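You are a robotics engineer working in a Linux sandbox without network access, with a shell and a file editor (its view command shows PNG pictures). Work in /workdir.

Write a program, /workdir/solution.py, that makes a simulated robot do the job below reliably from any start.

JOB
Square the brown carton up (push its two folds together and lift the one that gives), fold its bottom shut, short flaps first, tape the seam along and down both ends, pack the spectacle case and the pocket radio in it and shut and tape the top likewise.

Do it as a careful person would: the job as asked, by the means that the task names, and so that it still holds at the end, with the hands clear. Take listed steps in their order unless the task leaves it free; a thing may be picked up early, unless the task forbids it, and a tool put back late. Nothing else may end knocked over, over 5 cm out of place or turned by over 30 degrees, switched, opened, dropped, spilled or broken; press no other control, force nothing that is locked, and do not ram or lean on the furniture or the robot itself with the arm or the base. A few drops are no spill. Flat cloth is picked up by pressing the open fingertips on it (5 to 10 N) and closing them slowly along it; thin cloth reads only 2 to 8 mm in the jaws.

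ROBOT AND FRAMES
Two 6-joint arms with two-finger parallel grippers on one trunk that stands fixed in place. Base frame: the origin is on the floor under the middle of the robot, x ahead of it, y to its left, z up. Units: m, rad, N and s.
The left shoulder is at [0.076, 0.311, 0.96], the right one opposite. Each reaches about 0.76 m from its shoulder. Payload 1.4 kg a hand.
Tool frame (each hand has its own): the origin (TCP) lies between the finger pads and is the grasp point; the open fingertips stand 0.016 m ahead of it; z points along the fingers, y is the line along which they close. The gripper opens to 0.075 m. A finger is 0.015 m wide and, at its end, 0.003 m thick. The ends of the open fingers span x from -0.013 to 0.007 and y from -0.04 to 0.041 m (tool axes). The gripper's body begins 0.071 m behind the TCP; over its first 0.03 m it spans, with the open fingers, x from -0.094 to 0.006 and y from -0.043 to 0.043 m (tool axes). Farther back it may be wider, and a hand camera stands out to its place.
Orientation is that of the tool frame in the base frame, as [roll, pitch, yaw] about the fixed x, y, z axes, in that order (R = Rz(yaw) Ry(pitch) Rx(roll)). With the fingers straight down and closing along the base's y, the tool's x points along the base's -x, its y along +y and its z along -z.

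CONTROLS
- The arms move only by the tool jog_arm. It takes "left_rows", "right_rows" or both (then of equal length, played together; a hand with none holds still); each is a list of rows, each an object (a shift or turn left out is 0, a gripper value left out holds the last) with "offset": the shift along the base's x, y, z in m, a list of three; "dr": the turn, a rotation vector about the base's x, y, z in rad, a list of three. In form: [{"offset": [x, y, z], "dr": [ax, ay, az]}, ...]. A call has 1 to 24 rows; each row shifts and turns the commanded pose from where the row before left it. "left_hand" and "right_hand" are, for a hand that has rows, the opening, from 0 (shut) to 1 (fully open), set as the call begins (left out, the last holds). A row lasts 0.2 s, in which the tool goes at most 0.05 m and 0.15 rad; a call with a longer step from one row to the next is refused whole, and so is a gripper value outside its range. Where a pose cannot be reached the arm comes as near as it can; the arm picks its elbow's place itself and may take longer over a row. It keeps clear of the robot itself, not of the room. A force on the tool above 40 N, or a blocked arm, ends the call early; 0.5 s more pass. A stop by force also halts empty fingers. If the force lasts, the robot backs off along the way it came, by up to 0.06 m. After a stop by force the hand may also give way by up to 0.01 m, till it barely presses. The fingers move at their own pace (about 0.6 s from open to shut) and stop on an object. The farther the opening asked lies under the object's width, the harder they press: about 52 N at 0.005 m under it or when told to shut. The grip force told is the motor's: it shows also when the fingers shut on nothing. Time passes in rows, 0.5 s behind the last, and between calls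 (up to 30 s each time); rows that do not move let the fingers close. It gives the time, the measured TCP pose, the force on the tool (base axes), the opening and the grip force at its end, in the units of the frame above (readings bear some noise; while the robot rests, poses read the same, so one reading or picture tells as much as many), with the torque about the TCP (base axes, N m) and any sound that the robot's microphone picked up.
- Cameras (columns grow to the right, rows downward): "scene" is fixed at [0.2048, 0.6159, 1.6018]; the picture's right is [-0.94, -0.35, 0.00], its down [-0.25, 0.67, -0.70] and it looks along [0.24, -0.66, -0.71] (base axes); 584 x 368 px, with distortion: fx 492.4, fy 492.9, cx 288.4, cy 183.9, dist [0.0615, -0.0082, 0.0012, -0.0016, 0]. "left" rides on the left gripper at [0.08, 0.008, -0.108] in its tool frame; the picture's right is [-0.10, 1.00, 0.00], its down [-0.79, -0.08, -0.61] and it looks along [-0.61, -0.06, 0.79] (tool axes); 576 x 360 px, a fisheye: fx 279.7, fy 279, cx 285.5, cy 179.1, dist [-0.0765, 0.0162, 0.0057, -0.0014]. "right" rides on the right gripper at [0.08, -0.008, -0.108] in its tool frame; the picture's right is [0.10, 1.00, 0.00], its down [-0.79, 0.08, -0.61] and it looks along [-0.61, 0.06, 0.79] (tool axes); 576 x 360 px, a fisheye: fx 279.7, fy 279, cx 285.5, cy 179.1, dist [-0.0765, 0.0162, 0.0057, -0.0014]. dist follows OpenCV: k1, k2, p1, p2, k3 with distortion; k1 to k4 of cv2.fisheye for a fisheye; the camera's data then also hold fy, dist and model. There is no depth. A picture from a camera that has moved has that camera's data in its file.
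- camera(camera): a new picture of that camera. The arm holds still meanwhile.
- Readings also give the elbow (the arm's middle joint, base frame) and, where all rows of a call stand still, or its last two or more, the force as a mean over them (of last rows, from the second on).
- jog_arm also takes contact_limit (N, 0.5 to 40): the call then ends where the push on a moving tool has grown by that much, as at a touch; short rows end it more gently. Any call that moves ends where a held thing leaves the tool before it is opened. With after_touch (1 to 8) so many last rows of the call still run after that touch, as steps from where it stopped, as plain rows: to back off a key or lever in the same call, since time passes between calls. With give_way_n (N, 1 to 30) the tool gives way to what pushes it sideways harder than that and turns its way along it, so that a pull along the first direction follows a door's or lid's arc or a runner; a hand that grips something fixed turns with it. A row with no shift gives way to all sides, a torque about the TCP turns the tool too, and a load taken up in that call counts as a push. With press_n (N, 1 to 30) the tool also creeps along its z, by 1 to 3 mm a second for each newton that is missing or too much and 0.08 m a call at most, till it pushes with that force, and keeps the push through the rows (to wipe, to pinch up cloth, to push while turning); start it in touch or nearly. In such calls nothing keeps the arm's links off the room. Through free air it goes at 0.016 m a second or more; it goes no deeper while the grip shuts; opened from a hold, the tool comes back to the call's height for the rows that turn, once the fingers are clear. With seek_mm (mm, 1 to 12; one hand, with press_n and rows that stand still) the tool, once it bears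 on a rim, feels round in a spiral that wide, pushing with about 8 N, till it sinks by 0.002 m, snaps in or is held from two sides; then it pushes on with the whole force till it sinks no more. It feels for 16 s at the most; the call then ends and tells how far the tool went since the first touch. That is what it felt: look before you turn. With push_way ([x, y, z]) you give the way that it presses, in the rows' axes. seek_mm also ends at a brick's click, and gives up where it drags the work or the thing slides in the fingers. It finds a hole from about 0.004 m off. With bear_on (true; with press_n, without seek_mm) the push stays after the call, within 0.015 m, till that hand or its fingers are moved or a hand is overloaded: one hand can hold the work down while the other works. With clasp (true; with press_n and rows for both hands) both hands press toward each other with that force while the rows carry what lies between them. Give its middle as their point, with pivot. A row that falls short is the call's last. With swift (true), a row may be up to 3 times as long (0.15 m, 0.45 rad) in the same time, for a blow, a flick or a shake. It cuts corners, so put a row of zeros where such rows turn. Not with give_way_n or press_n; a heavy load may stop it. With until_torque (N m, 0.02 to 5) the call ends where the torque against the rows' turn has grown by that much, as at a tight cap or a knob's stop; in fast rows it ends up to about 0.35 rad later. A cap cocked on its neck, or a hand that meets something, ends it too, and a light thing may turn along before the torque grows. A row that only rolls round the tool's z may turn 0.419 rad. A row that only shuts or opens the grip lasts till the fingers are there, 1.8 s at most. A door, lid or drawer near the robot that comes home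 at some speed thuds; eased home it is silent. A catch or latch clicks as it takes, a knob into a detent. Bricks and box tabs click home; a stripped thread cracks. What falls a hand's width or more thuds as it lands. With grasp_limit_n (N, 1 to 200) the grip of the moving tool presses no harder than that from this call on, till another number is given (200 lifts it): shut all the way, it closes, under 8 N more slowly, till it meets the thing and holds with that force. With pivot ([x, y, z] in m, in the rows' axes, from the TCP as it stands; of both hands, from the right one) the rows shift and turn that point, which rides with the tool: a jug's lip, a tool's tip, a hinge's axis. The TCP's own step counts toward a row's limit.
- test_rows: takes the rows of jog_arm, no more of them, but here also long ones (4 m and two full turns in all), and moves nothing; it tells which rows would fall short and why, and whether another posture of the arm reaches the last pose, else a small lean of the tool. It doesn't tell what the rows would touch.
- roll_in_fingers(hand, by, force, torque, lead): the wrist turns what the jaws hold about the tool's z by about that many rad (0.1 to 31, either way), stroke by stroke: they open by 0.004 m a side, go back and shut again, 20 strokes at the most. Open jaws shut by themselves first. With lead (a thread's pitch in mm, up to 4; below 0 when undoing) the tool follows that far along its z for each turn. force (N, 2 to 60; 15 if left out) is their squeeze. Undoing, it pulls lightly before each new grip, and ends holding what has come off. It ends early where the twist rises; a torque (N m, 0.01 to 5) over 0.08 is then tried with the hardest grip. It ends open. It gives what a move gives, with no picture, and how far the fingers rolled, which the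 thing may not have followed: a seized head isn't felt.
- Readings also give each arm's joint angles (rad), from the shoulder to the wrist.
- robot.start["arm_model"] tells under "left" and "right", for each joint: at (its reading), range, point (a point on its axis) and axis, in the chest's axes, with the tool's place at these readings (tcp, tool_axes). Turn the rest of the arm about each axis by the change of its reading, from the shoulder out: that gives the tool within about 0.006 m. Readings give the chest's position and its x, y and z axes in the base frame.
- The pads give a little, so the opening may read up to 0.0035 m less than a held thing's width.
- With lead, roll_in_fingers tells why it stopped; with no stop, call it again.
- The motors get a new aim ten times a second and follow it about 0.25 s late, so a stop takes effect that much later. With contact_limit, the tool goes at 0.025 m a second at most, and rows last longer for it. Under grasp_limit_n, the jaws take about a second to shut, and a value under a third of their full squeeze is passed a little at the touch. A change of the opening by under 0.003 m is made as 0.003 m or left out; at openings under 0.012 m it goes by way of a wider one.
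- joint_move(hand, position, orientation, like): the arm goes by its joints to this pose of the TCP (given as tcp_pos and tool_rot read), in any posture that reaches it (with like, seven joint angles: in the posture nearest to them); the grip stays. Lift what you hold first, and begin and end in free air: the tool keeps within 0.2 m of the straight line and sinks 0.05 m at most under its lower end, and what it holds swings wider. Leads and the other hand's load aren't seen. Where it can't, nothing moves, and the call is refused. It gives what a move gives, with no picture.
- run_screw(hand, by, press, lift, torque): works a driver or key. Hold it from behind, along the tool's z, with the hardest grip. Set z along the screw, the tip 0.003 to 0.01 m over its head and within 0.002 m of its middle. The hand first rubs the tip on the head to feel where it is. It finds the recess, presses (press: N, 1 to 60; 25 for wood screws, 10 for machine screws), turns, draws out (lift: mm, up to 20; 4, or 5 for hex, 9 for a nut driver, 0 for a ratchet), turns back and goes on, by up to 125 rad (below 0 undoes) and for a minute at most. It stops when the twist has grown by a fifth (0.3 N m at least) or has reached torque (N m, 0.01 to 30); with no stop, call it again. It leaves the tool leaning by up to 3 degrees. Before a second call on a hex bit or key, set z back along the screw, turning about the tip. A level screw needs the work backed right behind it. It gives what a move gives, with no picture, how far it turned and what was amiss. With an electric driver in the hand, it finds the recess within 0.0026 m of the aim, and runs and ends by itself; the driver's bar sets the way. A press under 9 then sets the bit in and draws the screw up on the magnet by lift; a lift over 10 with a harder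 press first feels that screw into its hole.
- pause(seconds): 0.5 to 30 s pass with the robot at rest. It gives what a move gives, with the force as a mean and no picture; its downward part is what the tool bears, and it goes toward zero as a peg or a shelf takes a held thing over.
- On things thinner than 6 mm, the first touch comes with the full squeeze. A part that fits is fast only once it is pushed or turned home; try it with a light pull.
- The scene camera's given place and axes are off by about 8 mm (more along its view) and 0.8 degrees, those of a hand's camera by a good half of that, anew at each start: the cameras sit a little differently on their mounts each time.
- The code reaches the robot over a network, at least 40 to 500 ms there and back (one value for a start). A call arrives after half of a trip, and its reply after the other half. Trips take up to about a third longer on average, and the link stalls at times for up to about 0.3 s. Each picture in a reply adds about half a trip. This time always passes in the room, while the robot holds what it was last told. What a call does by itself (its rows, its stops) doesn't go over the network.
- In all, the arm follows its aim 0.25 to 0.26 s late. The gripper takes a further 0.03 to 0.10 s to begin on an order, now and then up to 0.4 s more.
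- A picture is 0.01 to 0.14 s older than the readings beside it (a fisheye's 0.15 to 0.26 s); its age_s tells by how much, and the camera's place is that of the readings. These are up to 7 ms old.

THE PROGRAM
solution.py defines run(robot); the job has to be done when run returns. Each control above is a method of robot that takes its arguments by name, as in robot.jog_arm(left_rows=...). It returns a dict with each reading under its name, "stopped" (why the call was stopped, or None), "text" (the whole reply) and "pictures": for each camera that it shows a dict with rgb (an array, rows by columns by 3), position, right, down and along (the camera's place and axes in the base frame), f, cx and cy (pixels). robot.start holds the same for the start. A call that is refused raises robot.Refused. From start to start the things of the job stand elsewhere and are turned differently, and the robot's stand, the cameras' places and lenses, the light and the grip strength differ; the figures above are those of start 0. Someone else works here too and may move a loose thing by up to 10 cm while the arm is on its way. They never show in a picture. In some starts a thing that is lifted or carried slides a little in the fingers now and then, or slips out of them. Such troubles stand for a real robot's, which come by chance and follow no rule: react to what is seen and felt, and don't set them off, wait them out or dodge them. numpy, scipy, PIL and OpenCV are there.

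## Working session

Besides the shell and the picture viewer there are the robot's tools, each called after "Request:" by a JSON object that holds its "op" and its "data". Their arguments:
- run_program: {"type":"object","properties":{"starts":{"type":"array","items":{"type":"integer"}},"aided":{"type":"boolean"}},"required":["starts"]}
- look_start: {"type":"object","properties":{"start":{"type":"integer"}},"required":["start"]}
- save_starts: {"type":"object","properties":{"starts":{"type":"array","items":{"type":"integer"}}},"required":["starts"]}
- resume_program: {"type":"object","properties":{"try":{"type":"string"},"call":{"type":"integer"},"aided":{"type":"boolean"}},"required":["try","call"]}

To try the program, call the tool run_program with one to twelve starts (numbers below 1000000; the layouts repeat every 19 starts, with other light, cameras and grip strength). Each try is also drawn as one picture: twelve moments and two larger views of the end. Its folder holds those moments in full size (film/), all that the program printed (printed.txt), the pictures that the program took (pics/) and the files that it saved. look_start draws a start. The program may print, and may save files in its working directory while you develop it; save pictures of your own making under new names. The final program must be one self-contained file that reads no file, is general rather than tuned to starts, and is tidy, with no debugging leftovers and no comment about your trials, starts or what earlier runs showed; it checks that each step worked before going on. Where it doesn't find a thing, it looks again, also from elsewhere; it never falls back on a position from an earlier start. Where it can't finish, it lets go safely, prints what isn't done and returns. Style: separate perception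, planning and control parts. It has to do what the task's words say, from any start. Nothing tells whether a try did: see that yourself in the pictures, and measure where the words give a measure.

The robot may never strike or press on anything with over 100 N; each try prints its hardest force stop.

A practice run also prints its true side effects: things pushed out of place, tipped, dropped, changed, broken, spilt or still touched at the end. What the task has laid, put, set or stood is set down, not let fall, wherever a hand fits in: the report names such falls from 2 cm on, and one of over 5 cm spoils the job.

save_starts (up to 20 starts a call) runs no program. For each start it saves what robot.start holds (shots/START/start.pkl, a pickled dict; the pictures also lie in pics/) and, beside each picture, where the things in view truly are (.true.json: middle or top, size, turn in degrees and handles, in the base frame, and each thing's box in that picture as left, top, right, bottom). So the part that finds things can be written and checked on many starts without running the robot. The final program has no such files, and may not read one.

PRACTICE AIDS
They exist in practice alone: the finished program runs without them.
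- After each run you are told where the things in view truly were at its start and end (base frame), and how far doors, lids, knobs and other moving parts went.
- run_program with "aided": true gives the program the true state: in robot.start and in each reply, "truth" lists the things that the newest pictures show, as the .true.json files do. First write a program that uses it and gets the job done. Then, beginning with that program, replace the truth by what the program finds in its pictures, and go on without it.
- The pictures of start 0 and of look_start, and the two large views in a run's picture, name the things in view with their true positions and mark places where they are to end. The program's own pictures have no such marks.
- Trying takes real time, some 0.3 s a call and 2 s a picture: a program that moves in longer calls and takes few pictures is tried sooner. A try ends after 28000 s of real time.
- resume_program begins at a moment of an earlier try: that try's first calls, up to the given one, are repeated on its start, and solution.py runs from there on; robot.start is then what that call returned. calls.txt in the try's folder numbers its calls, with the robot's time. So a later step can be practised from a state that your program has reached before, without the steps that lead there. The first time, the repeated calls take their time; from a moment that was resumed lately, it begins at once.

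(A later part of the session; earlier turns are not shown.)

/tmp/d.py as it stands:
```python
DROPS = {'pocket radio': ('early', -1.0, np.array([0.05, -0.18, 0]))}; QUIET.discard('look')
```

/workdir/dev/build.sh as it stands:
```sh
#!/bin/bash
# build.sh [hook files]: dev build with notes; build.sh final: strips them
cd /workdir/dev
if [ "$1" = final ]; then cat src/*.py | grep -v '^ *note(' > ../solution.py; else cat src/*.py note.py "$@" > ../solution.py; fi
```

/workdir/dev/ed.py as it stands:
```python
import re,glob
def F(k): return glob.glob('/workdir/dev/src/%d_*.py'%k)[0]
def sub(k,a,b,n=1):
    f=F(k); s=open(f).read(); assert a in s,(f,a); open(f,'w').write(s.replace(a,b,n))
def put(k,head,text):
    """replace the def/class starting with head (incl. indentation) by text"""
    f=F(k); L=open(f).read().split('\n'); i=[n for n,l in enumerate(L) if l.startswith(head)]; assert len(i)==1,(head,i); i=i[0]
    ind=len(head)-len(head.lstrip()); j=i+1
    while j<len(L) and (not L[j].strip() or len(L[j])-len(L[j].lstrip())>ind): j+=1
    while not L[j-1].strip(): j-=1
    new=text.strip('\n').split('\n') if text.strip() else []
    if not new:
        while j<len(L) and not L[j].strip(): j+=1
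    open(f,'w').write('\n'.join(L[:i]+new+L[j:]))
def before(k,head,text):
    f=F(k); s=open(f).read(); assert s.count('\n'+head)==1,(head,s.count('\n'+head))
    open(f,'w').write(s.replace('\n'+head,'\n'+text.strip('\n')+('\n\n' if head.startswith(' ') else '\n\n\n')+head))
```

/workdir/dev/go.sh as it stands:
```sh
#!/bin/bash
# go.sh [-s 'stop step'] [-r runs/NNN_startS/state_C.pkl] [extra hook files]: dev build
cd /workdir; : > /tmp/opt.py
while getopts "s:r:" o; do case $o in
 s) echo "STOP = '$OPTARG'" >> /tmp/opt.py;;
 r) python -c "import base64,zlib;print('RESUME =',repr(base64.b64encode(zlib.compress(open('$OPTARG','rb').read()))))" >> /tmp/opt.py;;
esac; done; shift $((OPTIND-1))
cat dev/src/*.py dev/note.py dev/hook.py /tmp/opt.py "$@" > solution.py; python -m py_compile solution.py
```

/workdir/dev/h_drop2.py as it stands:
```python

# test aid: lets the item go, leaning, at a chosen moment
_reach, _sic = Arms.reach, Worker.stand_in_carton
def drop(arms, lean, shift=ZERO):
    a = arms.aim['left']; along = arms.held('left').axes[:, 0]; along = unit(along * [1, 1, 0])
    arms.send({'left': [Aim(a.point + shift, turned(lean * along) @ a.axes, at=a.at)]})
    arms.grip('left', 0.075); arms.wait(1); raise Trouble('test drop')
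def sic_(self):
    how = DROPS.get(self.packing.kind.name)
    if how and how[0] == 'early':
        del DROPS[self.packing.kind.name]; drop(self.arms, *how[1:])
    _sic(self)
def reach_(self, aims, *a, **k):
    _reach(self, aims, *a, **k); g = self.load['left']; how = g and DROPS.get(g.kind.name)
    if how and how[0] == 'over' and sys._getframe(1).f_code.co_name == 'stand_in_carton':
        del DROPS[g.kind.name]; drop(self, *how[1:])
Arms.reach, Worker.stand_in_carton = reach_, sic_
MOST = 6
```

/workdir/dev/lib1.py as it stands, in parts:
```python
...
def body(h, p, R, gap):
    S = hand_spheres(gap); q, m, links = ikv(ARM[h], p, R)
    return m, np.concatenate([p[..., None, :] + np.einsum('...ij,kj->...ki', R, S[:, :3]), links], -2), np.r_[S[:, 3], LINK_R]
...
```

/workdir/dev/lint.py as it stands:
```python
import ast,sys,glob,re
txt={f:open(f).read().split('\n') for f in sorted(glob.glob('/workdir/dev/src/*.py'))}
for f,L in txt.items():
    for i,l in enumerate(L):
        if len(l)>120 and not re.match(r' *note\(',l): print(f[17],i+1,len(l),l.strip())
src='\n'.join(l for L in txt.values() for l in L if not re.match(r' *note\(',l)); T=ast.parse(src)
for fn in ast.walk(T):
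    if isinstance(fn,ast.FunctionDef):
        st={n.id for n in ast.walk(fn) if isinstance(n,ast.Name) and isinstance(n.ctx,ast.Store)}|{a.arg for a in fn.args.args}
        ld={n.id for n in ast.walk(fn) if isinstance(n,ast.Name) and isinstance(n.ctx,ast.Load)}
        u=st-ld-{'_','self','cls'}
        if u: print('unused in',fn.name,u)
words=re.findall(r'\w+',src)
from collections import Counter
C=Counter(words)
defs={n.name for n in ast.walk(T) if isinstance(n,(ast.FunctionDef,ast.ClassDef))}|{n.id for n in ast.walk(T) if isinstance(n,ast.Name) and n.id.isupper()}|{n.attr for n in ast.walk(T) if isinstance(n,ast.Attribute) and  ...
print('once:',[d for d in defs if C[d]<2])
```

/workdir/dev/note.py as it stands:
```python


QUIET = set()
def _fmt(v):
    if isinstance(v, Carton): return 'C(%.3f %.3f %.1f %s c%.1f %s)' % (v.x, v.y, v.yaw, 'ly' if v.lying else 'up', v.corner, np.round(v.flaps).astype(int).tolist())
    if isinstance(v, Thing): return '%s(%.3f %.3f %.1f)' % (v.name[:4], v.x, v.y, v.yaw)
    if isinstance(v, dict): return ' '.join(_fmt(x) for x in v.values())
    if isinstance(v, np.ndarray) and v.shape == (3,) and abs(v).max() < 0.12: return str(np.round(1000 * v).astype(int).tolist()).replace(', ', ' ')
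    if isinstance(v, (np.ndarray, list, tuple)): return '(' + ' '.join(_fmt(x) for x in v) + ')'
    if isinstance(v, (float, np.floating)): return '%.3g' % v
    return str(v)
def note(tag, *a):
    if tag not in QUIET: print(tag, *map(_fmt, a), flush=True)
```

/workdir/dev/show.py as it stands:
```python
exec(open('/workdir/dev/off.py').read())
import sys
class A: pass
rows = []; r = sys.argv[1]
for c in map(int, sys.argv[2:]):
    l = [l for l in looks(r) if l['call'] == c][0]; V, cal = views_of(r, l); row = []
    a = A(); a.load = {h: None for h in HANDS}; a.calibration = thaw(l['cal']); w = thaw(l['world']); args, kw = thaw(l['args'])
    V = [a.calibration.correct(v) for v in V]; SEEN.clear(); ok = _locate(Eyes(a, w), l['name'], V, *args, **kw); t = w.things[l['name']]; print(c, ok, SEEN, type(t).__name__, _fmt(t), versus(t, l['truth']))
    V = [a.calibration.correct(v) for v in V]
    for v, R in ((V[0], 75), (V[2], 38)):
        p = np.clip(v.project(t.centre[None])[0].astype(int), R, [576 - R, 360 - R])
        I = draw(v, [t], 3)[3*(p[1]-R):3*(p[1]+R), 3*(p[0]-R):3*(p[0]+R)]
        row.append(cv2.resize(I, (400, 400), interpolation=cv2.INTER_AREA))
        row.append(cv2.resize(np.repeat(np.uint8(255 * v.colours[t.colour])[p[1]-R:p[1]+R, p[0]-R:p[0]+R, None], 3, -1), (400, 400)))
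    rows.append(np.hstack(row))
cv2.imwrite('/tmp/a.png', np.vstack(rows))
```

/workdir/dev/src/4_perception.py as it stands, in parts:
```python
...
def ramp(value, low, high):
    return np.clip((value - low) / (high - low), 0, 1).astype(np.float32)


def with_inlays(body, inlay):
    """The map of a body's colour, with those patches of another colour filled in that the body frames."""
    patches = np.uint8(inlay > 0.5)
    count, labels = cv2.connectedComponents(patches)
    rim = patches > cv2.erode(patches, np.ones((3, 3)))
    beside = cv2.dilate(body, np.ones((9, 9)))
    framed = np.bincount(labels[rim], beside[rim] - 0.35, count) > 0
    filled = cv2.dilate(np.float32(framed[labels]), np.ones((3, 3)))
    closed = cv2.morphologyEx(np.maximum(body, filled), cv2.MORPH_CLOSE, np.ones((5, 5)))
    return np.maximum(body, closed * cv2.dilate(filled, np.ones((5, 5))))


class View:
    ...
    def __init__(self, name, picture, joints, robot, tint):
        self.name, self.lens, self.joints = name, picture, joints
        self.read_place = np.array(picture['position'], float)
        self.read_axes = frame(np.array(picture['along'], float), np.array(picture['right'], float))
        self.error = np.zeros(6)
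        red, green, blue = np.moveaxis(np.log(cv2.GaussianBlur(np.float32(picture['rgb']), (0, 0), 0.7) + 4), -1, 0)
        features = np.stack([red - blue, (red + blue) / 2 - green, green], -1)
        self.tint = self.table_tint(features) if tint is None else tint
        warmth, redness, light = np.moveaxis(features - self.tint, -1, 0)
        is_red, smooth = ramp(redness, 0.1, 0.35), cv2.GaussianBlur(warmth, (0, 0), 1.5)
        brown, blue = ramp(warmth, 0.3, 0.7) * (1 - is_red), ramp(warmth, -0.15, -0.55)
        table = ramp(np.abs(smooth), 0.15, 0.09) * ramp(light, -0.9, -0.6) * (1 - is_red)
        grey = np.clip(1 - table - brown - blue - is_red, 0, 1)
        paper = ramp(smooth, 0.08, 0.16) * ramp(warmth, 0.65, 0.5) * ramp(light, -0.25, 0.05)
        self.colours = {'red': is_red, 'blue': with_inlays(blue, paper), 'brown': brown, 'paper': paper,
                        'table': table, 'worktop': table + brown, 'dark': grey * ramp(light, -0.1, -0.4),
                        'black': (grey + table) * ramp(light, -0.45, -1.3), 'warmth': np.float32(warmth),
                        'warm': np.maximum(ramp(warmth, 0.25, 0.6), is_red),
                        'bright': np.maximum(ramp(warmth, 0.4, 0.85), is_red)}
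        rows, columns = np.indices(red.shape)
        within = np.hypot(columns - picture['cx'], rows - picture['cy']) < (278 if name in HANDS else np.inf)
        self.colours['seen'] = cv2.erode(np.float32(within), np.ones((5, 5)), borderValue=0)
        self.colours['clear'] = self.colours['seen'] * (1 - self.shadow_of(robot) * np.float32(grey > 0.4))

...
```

View /tmp/a.png

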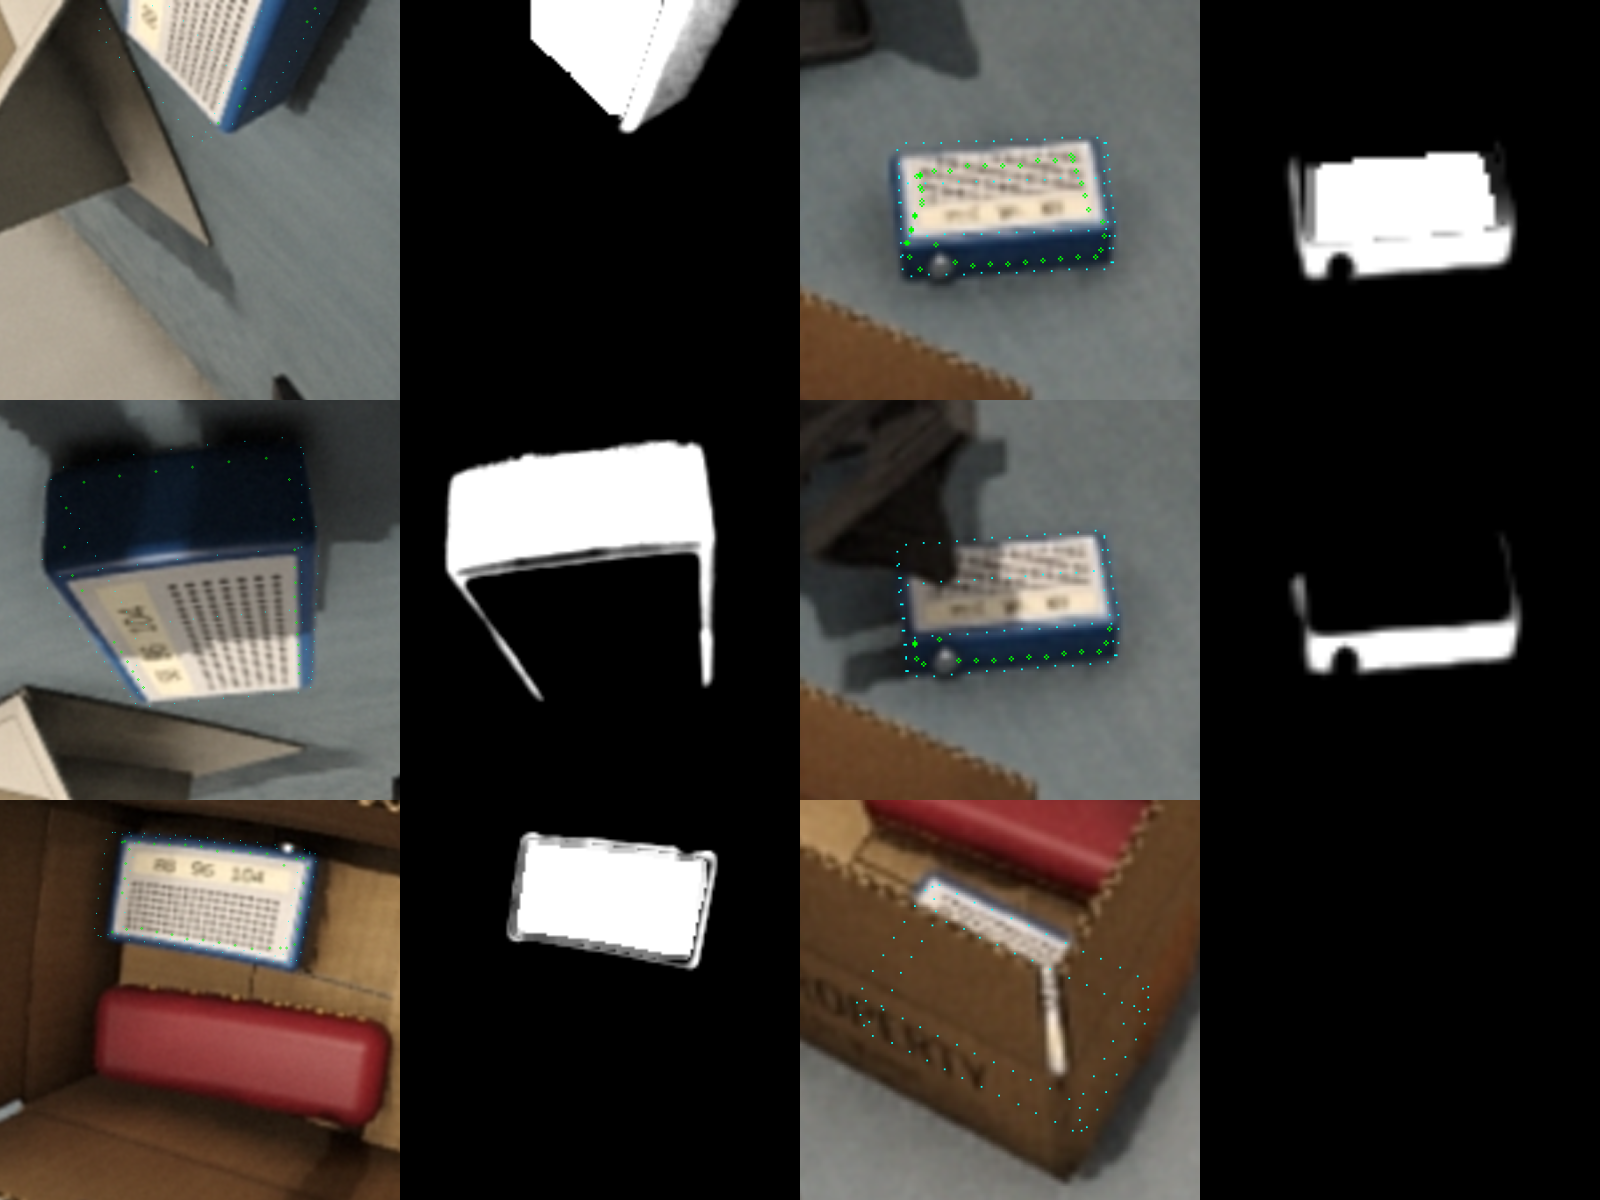

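```bash
cd /workdir/dev; cat > /tmp/e.py <<'E'
from ed import *
put(4, 'def with_inlays', '''
def with_inlays(body, *inlays):
    """The map of a body's colour, with those patches of the other colours filled in that the body frames."""
    frame_of, filled = np.uint8(body > 0.25), np.zeros(body.shape, np.uint8)
    beside = cv2.dilate(frame_of, np.ones((9, 9)))
    for inlay in inlays:
        patches = np.uint8(inlay > 0.5)
        count, labels = cv2.connectedComponents(patches)
        rim = patches > cv2.erode(patches, np.ones((3, 3)))
        filled |= (np.bincount(labels[rim], beside[rim] - 0.35, count) > 0)[labels]
    filled = cv2.dilate(filled, np.ones((3, 3)))
    closed = cv2.morphologyEx(frame_of | filled, cv2.MORPH_CLOSE, np.ones((5, 5)))
    return np.maximum(body, closed & cv2.dilate(filled, np.ones((7, 7))))
''')
sub(4, """        paper = ramp(smooth, 0.08, 0.16) * ramp(warmth, 0.65, 0.5) * ramp(light, -0.25, 0.05)
""", """        neutral = ramp(smooth, 0.08, 0.16) * ramp(warmth, 0.65, 0.5)
        paper = neutral * ramp(light, -0.25, 0.05)
""")
sub(4, "with_inlays(blue, paper)", "with_inlays(blue, paper, neutral)")
E
PYTHONPATH=. python /tmp/e.py; cd ..; python dev/show.py 125_start1012 446 452 480; python dev/show.py 125_start1012 426 >/dev/null; cp /tmp/a.png /tmp/b.png; python dev/show.py 125_start1012 446 452 480 > /dev/null
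```

```text
446 True ['0.00/70.7,0.00/70.7,0.05/51.0', '0.69/5.8,0.90/5.4'] FlatRadio pock(0.667 0.036 -19.4) ERR 7 -2 z0.750 y-0.4 t90 
452 True ['1.04/4.9'] FlatRadio pock(0.666 0.035 -20.6) ERR 6 -3 z0.750 y-1.6 t90 
480 False ['0.32/7.9,0.29/7.8,0.15/50.3', '0.32/7.9,0.28/7.9,0.15/50.3'] FlatRadio pock(0.453 -0.175 -53.2) ERR 5 5 z0.757 y-0.2 t90 
```

```bash
cd /workdir; sed -n 4,50p dev/src/4_perception.py; python dev/show.py 125_start1012 446 452 480
```

```text
def ramp(value, low, high):
    return np.clip((value - low) / (high - low), 0, 1).astype(np.float32)


def with_inlays(body, *inlays):
    """The map of a body's colour, with those patches of the other colours filled in that the body frames."""
    frame_of, filled = np.uint8(body > 0.25), np.zeros(body.shape, np.uint8)
    beside = cv2.dilate(frame_of, np.ones((9, 9)))
    for inlay in inlays:
        patches = np.uint8(inlay > 0.5)
        count, labels = cv2.connectedComponents(patches)
        rim = patches > cv2.erode(patches, np.ones((3, 3)))
        filled |= (np.bincount(labels[rim], beside[rim] - 0.35, count) > 0)[labels]
    filled = cv2.dilate(filled, np.ones((3, 3)))
    closed = cv2.morphologyEx(frame_of | filled, cv2.MORPH_CLOSE, np.ones((5, 5)))
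    return np.maximum(body, closed & cv2.dilate(filled, np.ones((7, 7))))


class View:
    """A picture, sorted into colours, with its camera. `error` is the shift and turn of the camera from its reading.

    `joints` are those read at the arm that carries the camera, `robot` is spheres round both arms.
    """

    def __init__(self, name, picture, joints, robot, tint):
        self.name, self.lens, self.joints = name, picture, joints
        self.read_place = np.array(picture['position'], float)
        self.read_axes = frame(np.array(picture['along'], float), np.array(picture['right'], float))
        self.error = np.zeros(6)
        red, green, blue = np.moveaxis(np.log(cv2.GaussianBlur(np.float32(picture['rgb']), (0, 0), 0.7) + 4), -1, 0)
        features = np.stack([red - blue, (red + blue) / 2 - green, green], -1)
        self.tint = self.table_tint(features) if tint is None else tint
        warmth, redness, light = np.moveaxis(features - self.tint, -1, 0)
        is_red, smooth = ramp(redness, 0.1, 0.35), cv2.GaussianBlur(warmth, (0, 0), 1.5)
        brown, blue = ramp(warmth, 0.3, 0.7) * (1 - is_red), ramp(warmth, -0.15, -0.55)
        table = ramp(np.abs(smooth), 0.15, 0.09) * ramp(light, -0.9, -0.6) * (1 - is_red)
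        grey = np.clip(1 - table - brown - blue - is_red, 0, 1)
        neutral = ramp(smooth, 0.08, 0.16) * ramp(warmth, 0.65, 0.5)
        paper = neutral * ramp(light, -0.25, 0.05)
        self.colours = {'red': is_red, 'blue': with_inlays(blue, paper, neutral), 'brown': brown, 'paper': paper,
                        'table': table, 'worktop': table + brown, 'dark': grey * ramp(light, -0.1, -0.4),
                        'black': (grey + table) * ramp(light, -0.45, -1.3), 'warmth': np.float32(warmth),
                        'warm': np.maximum(ramp(warmth, 0.25, 0.6), is_red),
                        'bright': np.maximum(ramp(warmth, 0.4, 0.85), is_red)}
        rows, columns = np.indices(red.shape)
        within = np.hypot(columns - picture['cx'], rows - picture['cy']) < (278 if name in HANDS else np.inf)
        self.colours['seen'] = cv2.erode(np.float32(within), np.ones((5, 5)), borderValue=0)
446 True ['0.00/70.7,0.00/70.7,0.05/51.0', '0.69/5.8,0.90/5.4'] FlatRadio pock(0.667 0.036 -19.4) ERR 7 -2 z0.750 y-0.4 t90 
452 True ['1.04/4.9'] FlatRadio pock(0.666 0.035 -20.6) ERR 6 -3 z0.750 y-1.6 t90 
480 False ['0.32/7.9,0.29/7.8,0.15/50.3', '0.32/7.9,0.28/7.9,0.15/50.3'] FlatRadio pock(0.453 -0.175 -53.2) ERR 5 5 z0.757 y-0.2 t90 
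```

View /tmp/a.png

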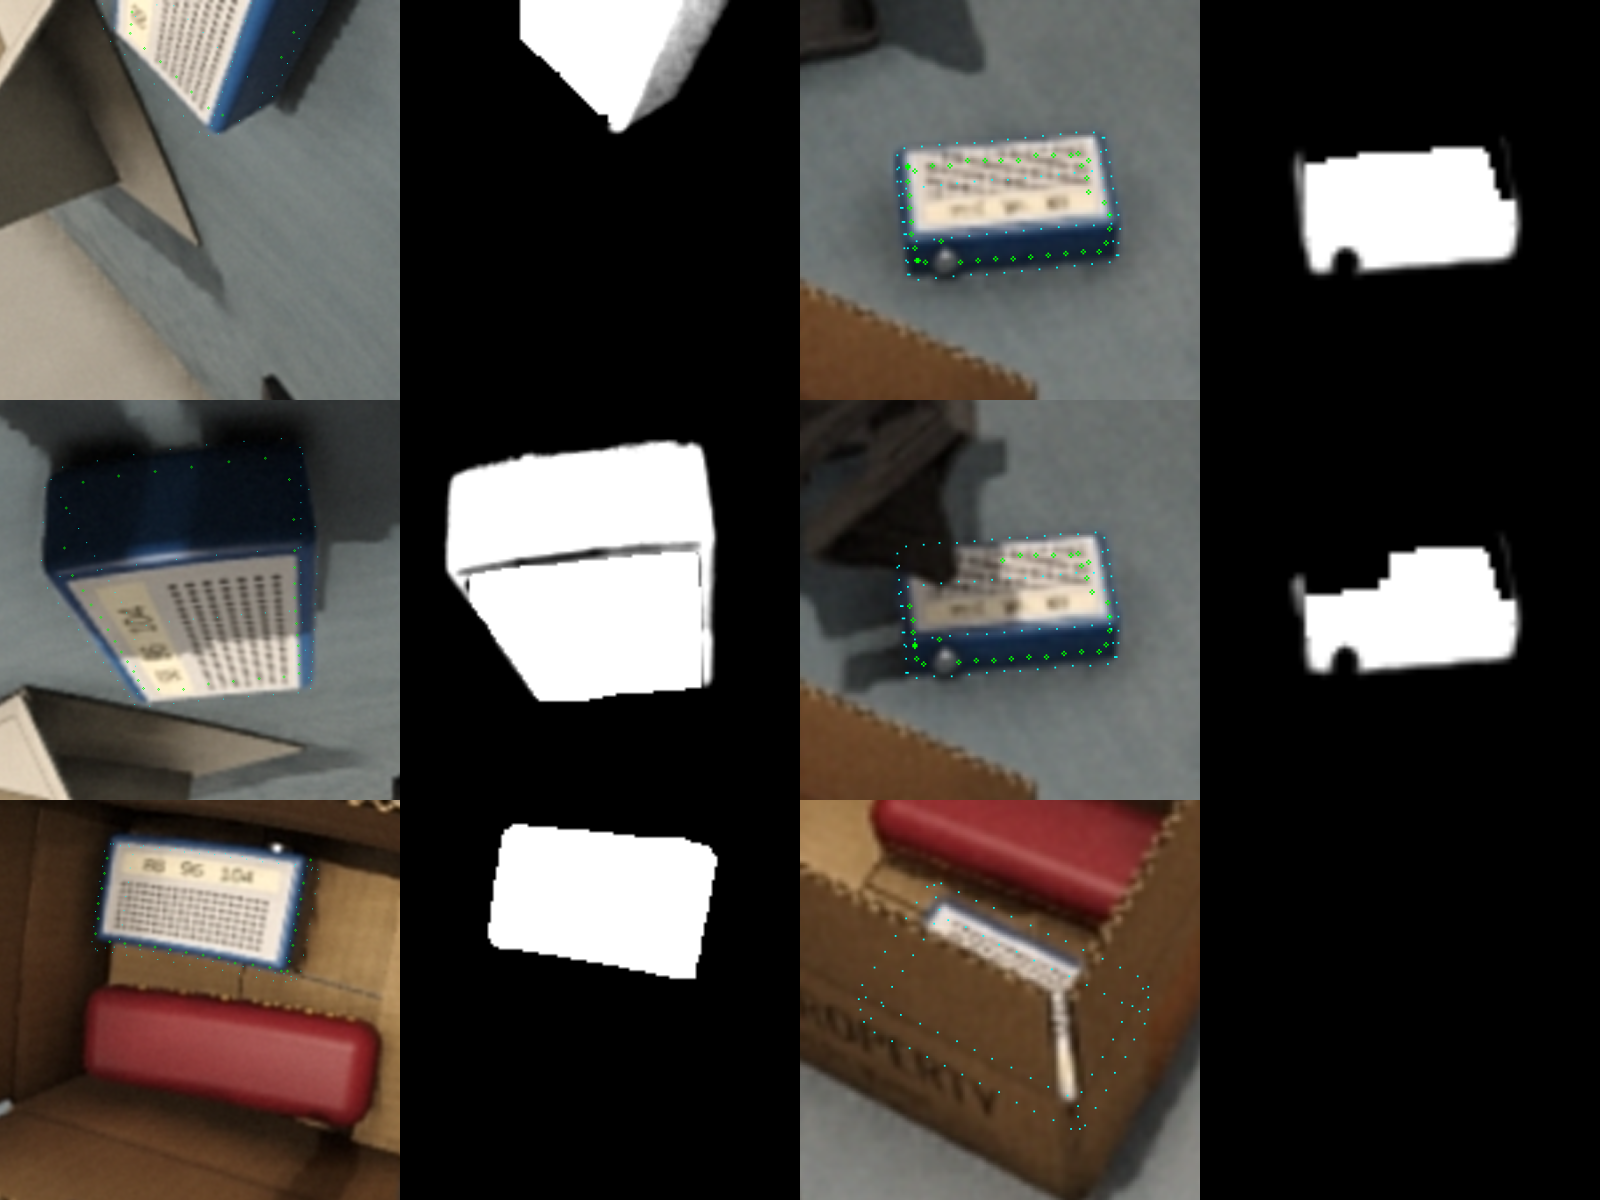

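```bash
cd /workdir/dev; cat > /tmp/e.py <<'E'
from ed import *
sub(4, "patches = np.uint8(inlay > 0.5)", "patches = cv2.morphologyEx(np.uint8(inlay > 0.5), cv2.MORPH_OPEN, np.ones((6, 6)), anchor=(-1, -1))".replace("np.ones((6, 6)), anchor=(-1, -1)", "np.ones((5, 5))"))
sub(4, "frame_of, filled = np.uint8", "border, filled = np.uint8")
sub(4, "cv2.dilate(frame_of,", "cv2.dilate(border,")
sub(4, "(frame_of | filled", "(border | filled")
E
PYTHONPATH=. python /tmp/e.py; cd ..; python dev/show.py 125_start1012 426 446 452 480; python dev/show.py 125_start1012 426 480 >/dev/null
```

```text
426 True ['0.97/5.6'] Radio pock(0.576 0.309 -14.7) ERR 5 1 z0.770 y-0.7 t0 
446 True ['0.04/50.9,0.04/50.9,0.05/51.0', '0.69/5.8,0.89/5.4'] FlatRadio pock(0.666 0.036 -19.4) ERR 6 -2 z0.750 y-0.4 t90 
452 True ['0.88/4.9'] FlatRadio pock(0.666 0.035 -20.5) ERR 6 -3 z0.750 y-1.5 t90 
480 True ['0.64/7.7,0.33/7.9,0.77/7.8', '0.64/7.7,0.33/7.9,0.77/7.8'] FlatRadio pock(0.453 -0.183 -53.0) ERR 5 -3 z0.757 y-0.0 t90 
```

View /tmp/a.png

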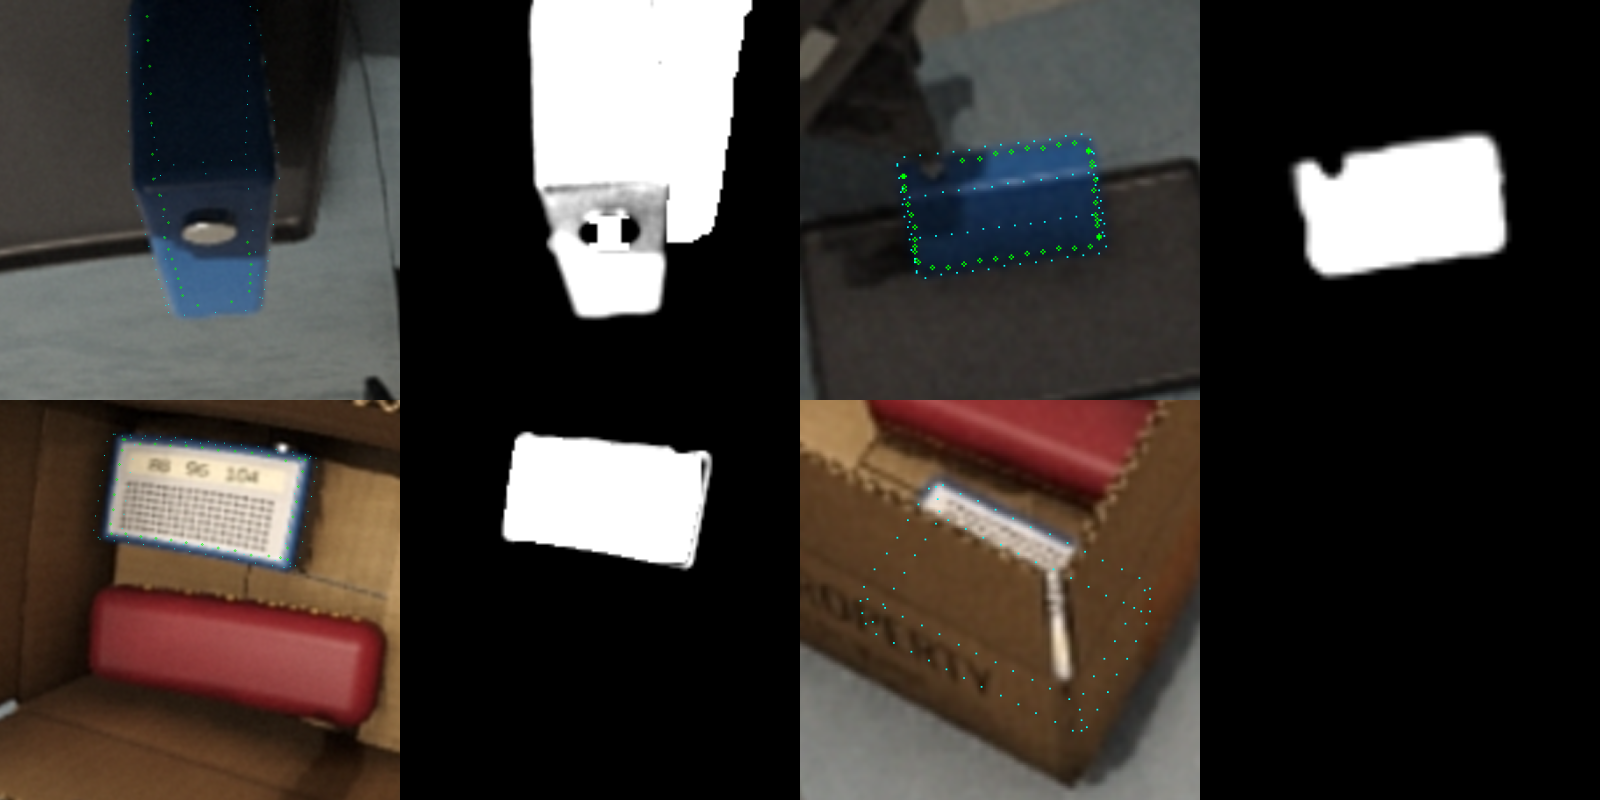

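```bash
cd /workdir/dev; cat > /tmp/e.py <<'E'
from ed import *
put(4, 'def with_inlays', '''
def with_inlays(body, inlay):
    """The map of a body's colour, with those patches of another colour filled in that the body frames."""
    border, patches = np.uint8(body > 0.25), cv2.morphologyEx(np.uint8(inlay > 0.5), cv2.MORPH_OPEN, np.ones((5, 5)))
    count, labels = cv2.connectedComponents(patches)
    rim = patches > cv2.erode(patches, np.ones((3, 3)))
    framed = np.bincount(labels[rim], cv2.dilate(border, np.ones((9, 9)))[rim] - 0.35, count) > 0
    filled = cv2.dilate(np.uint8(framed[labels]), np.ones((3, 3)))
    closed = cv2.morphologyEx(border | filled, cv2.MORPH_CLOSE, np.ones((5, 5)))
    return np.maximum(body, closed & cv2.dilate(filled, np.ones((7, 7))))
''')
sub(4, """        neutral = ramp(smooth, 0.08, 0.16) * ramp(warmth, 0.65, 0.5)
        paper = neutral * ramp(light, -0.25, 0.05)
""", """        paper = ramp(smooth, 0.08, 0.16) * ramp(warmth, 0.65, 0.5) * ramp(light, -0.25, 0.05)
""")
sub(4, "with_inlays(blue, paper, neutral)", "with_inlays(blue, paper)")
E
PYTHONPATH=. python /tmp/e.py; cd ..; python dev/show.py 125_start1012 426 446 452 480
python - <<'E'
import numpy as np
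print(np.bincount(np.zeros(0, np.int32), np.zeros(0), 1))
E
echo "DROPS = {'pocket radio': ('over', -0.9)}; QUIET.discard('look')" > /tmp/d.py
dev/go.sh -s 'folding the top' -r runs/123_start1012/state_420.pkl /tmp/d.py dev/h_drop2.py
```

```text
426 True ['1.13/5.5'] Radio pock(0.577 0.308 -14.4) ERR 6 0 z0.770 y-0.4 t0 
446 True ['0.04/50.9,0.04/50.9,0.05/51.0', '0.69/5.8,0.89/5.4'] FlatRadio pock(0.666 0.036 -19.4) ERR 6 -2 z0.750 y-0.4 t90 
452 True ['0.74/5.0', '0.34/6.0,0.00/70.7'] FlatRadio pock(0.666 0.035 -20.5) ERR 6 -3 z0.750 y-1.5 t90 
480 True ['0.64/7.7,0.33/7.9,0.77/7.8', '0.64/7.7,0.33/7.9,0.77/7.8'] FlatRadio pock(0.453 -0.183 -53.0) ERR 5 -3 z0.757 y-0.0 t90 
[0]
```

Request:
{"op": "resume_program", "data": {"try": "123_start1012", "call": 420, "aided": true}}

```text
start 1012: the program ran to its end; ended at 764 s after 82 calls; force stops 0; side effects: none; picture: runs/126_start1012/film.png
truly, at the start (base frame, m): brown carton middle [0.502, 0.021, 0.737], turned -77.0 degrees; spectacle case middle [0.554, 0.228, 0.757], turned 80.0 degrees; brown carton inside top [0.464, 0.012, 0.813], turned -77.0 degrees; pocket radio middle [0.571, 0.308, 0.77], turned 166.0 degrees; brown carton front bottom flap middle [0.42, 0.002, 0.737], turned to 0.0 degrees (shut 90.0, open 0.0); brown carton left bottom flap middle [0.416, 0.037, 0.743], turned to 0.0 degrees (shut 90.0, open 0.0); brown carton back bottom flap middle [0.454, -0.144, 0.746], turned to 0.0 degrees (shut 90.0, open 0.0); brown carton right bottom flap middle [0.466, -0.178, 0.739], turned to -0.0 degrees (shut 90.0, open 0.0); brown carton left wall middle [0.494, 0.055, 0.743], turned to 2.0 degrees (shut 90.0, open 0.0); brown carton back wall middle [0.536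, -0.126, 0.746], turned to 178.0 degrees (shut 90.0, open 0.0); brown carton right wall middle [0.544, -0.16, 0.739], turned to 2.0 degrees (shut 90.0, open 0.0); brown carton left top flap middle [0.572, 0.073, 0.743], turned to 0.0 degrees (shut 90.0, open 0.0); brown carton front top flap middle [0.584, 0.039, 0.737], turned to 0.0 degrees (shut 90.0, open 0.0); brown carton back top flap middle [0.617, -0.107, 0.746], turned to 0.0 degrees (shut 90.0, open 0.0)
truly, at the end (base frame, m): brown carton middle [0.513, -0.075, 0.783], turned -53.0 degrees; spectacle case middle [0.497, -0.132, 0.76], turned 37.0 degrees; brown carton inside top [0.452, -0.121, 0.743], turned -53.0 degrees; pocket radio middle [0.46, -0.183, 0.773], turned 131.0 degrees; brown carton left top flap middle [0.386, -0.035, 0.862], turned to -0.0 degrees (shut 90.0, open 0.0); brown carton front top flap middle [0.513, -0.075, 0.867], turned to -0.2 degrees (shut 90.0, open 0.0); brown carton back top flap middle [0.395, -0.173, 0.866], turned to 0.9 degrees (shut 90.0, open 0.0); brown carton left wall middle [0.386, -0.035, 0.783], turned to 87.4 degrees (shut 90.0, open 0.0); brown carton right top flap middle [0.522, -0.214, 0.862], turned to -1.4 degrees (shut 90.0, open 0.0); brown carton back wall middle [0.394, -0.173, 0.782], turned to 92.6 degrees (shut 90.0, open 0.0); brown carton left bottom flap middle [0.41, -0.064, 0.741], turned to 89.7 degrees (shut 90.0, open 0.0); brown carton front bottom flap middle [0.482, -0.098, 0.737], turned to 89.9 degrees (shut 90.0, open 0.0); brown carton back bottom flap middle [0.425, -0.15, 0.737], turned to 90.0 degrees (shut 90.0, open 0.0); brown carton right wall middle [0.521, -0.213, 0.783], turned to 87.4 degrees (shut 90.0, open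 0.0); brown carton right bottom flap middle [0.497, -0.184, 0.741], turned to 89.7 degrees (shut 90.0, open 0.0); red tape gun middle [0.525, -0.457, 0.764], turned 46.0 degrees
truly, parts that move: brown carton front bottom flap turns from 90 (shut) to 0 (open) degrees: 0 at the start, 0 to 90.3 on the way, 89.9 at the end; brown carton left bottom flap turns from 90 (shut) to 0 (open) degrees: 0 at the start, 0 to 90 on the way, 89.7 at the end; brown carton back bottom flap turns from 90 (shut) to 0 (open) degrees: 0 at the start, 0 to 90.1 on the way, 90 at the end; brown carton right bottom flap turns from 90 (shut) to 0 (open) degrees: -0 at the start, -0 to 90 on the way, 89.7 at the end; brown carton left wall turns from 90 (shut) to 0 (open) degrees: 2 at the start, 2 to 87.4 on the way, 87.4 at the end; brown carton back wall turns from 90 (shut) to 0 (open) degrees: 178 at the start, 92.6 to 178 on the way, 92.6 at the end; brown carton right wall turns from 90 (shut) to 0 (open) degrees: 2 at the start, 2 to 87.4 on the way, 87.4 at the end; brown carton left top flap turns from 90 (shut) to 0 (open) degrees: 0 at the start, 0 to 0 on the way, -0 at the end
#420 packing the    #426 look ok 1.13/5.5 pock(0.577 0.308 -14.5) ERR 6 0 z0.770 y-0.5 t0 
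  #437 look ok 0.96/4.3 C(0.455 -0.121 -53.3 up c90.2 [0, 3, 2, 0]) ERR 4 -2 z0.782 y0.5 t90 c=87 b:90/90/90/90 t:0/-0/-0/1
  #440 heard thud
#441 TROUBLE ['pack', 'sic_', 'stand_in_carton', 'reach_', 'drop']
Trouble: test drop.
  #449 look ok 0.96/4.1 C(0.455 -0.121 -53.0 up c90.3 [0, 3, 2, 0]) ERR 5 -0 z0.783 y0.3 t90 c=87 b:90/90/90/90 t:-0/-0/-0/1
  #453 look ok 0.46/8.0,0.46/8.0,0.49/5.6 0.81/6.8,0.35/9.5 pock(0.430 -0.148 -72.3) ERR 8 -4 z0.773 y0.7 t0 
  #458 look ok 0.73/5.5 0.73/5.5,0.36/6.7 pock(0.426 -0.146 -75.3) ERR 4 -2 z0.773 y-2.3 t0 
  #475 look ok 0.76/4.7,0.76/4.7,0.43/4.9 0.78/4.8,0.57/5.3 pock(0.467 -0.187 -70.8) ERR 4 -2 z0.773 y0.2 t0 
  #502 look ok 0.81/6.8,0.80/6.9,0.42/7.0 pock(0.471 -0.193 -50.1) ERR 11 -10 z0.773 y-1.1 t0 
#502 folding the  end #502 t=764 cpu=9
```

```bash
cd /workdir; dev/build.sh final; python dev/lint.py; cp solution.py dev/final_3.py; diff dev/final_2.py dev/final_3.py
```

```text
once: []
608a609,619
> def with_inlays(body, inlay):
>     """The map of a body's colour, with those patches of another colour filled in that the body frames."""
>     border, patches = np.uint8(body > 0.25), cv2.morphologyEx(np.uint8(inlay > 0.5), cv2.MORPH_OPEN, np.ones((5, 5)))
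>     count, labels = cv2.connectedComponents(patches)
>     rim = patches > cv2.erode(patches, np.ones((3, 3)))
>     framed = np.bincount(labels[rim], cv2.dilate(border, np.ones((9, 9)))[rim] - 0.35, count) > 0
>     filled = cv2.dilate(np.uint8(framed[labels]), np.ones((3, 3)))
>     closed = cv2.morphologyEx(border | filled, cv2.MORPH_CLOSE, np.ones((5, 5)))
>     return np.maximum(body, closed & cv2.dilate(filled, np.ones((7, 7))))
> 
> 
629,630c640,641
<         self.colours = {'red': is_red, 'blue': blue, 'brown': brown, 'paper': paper, 'table': table,
<                         'worktop': table + brown, 'dark': grey * ramp(light, -0.1, -0.4),
---
>         self.colours = {'red': is_red, 'blue': with_inlays(blue, paper), 'brown': brown, 'paper': paper,
>                         'table': table, 'worktop': table + brown, 'dark': grey * ramp(light, -0.1, -0.4),
```

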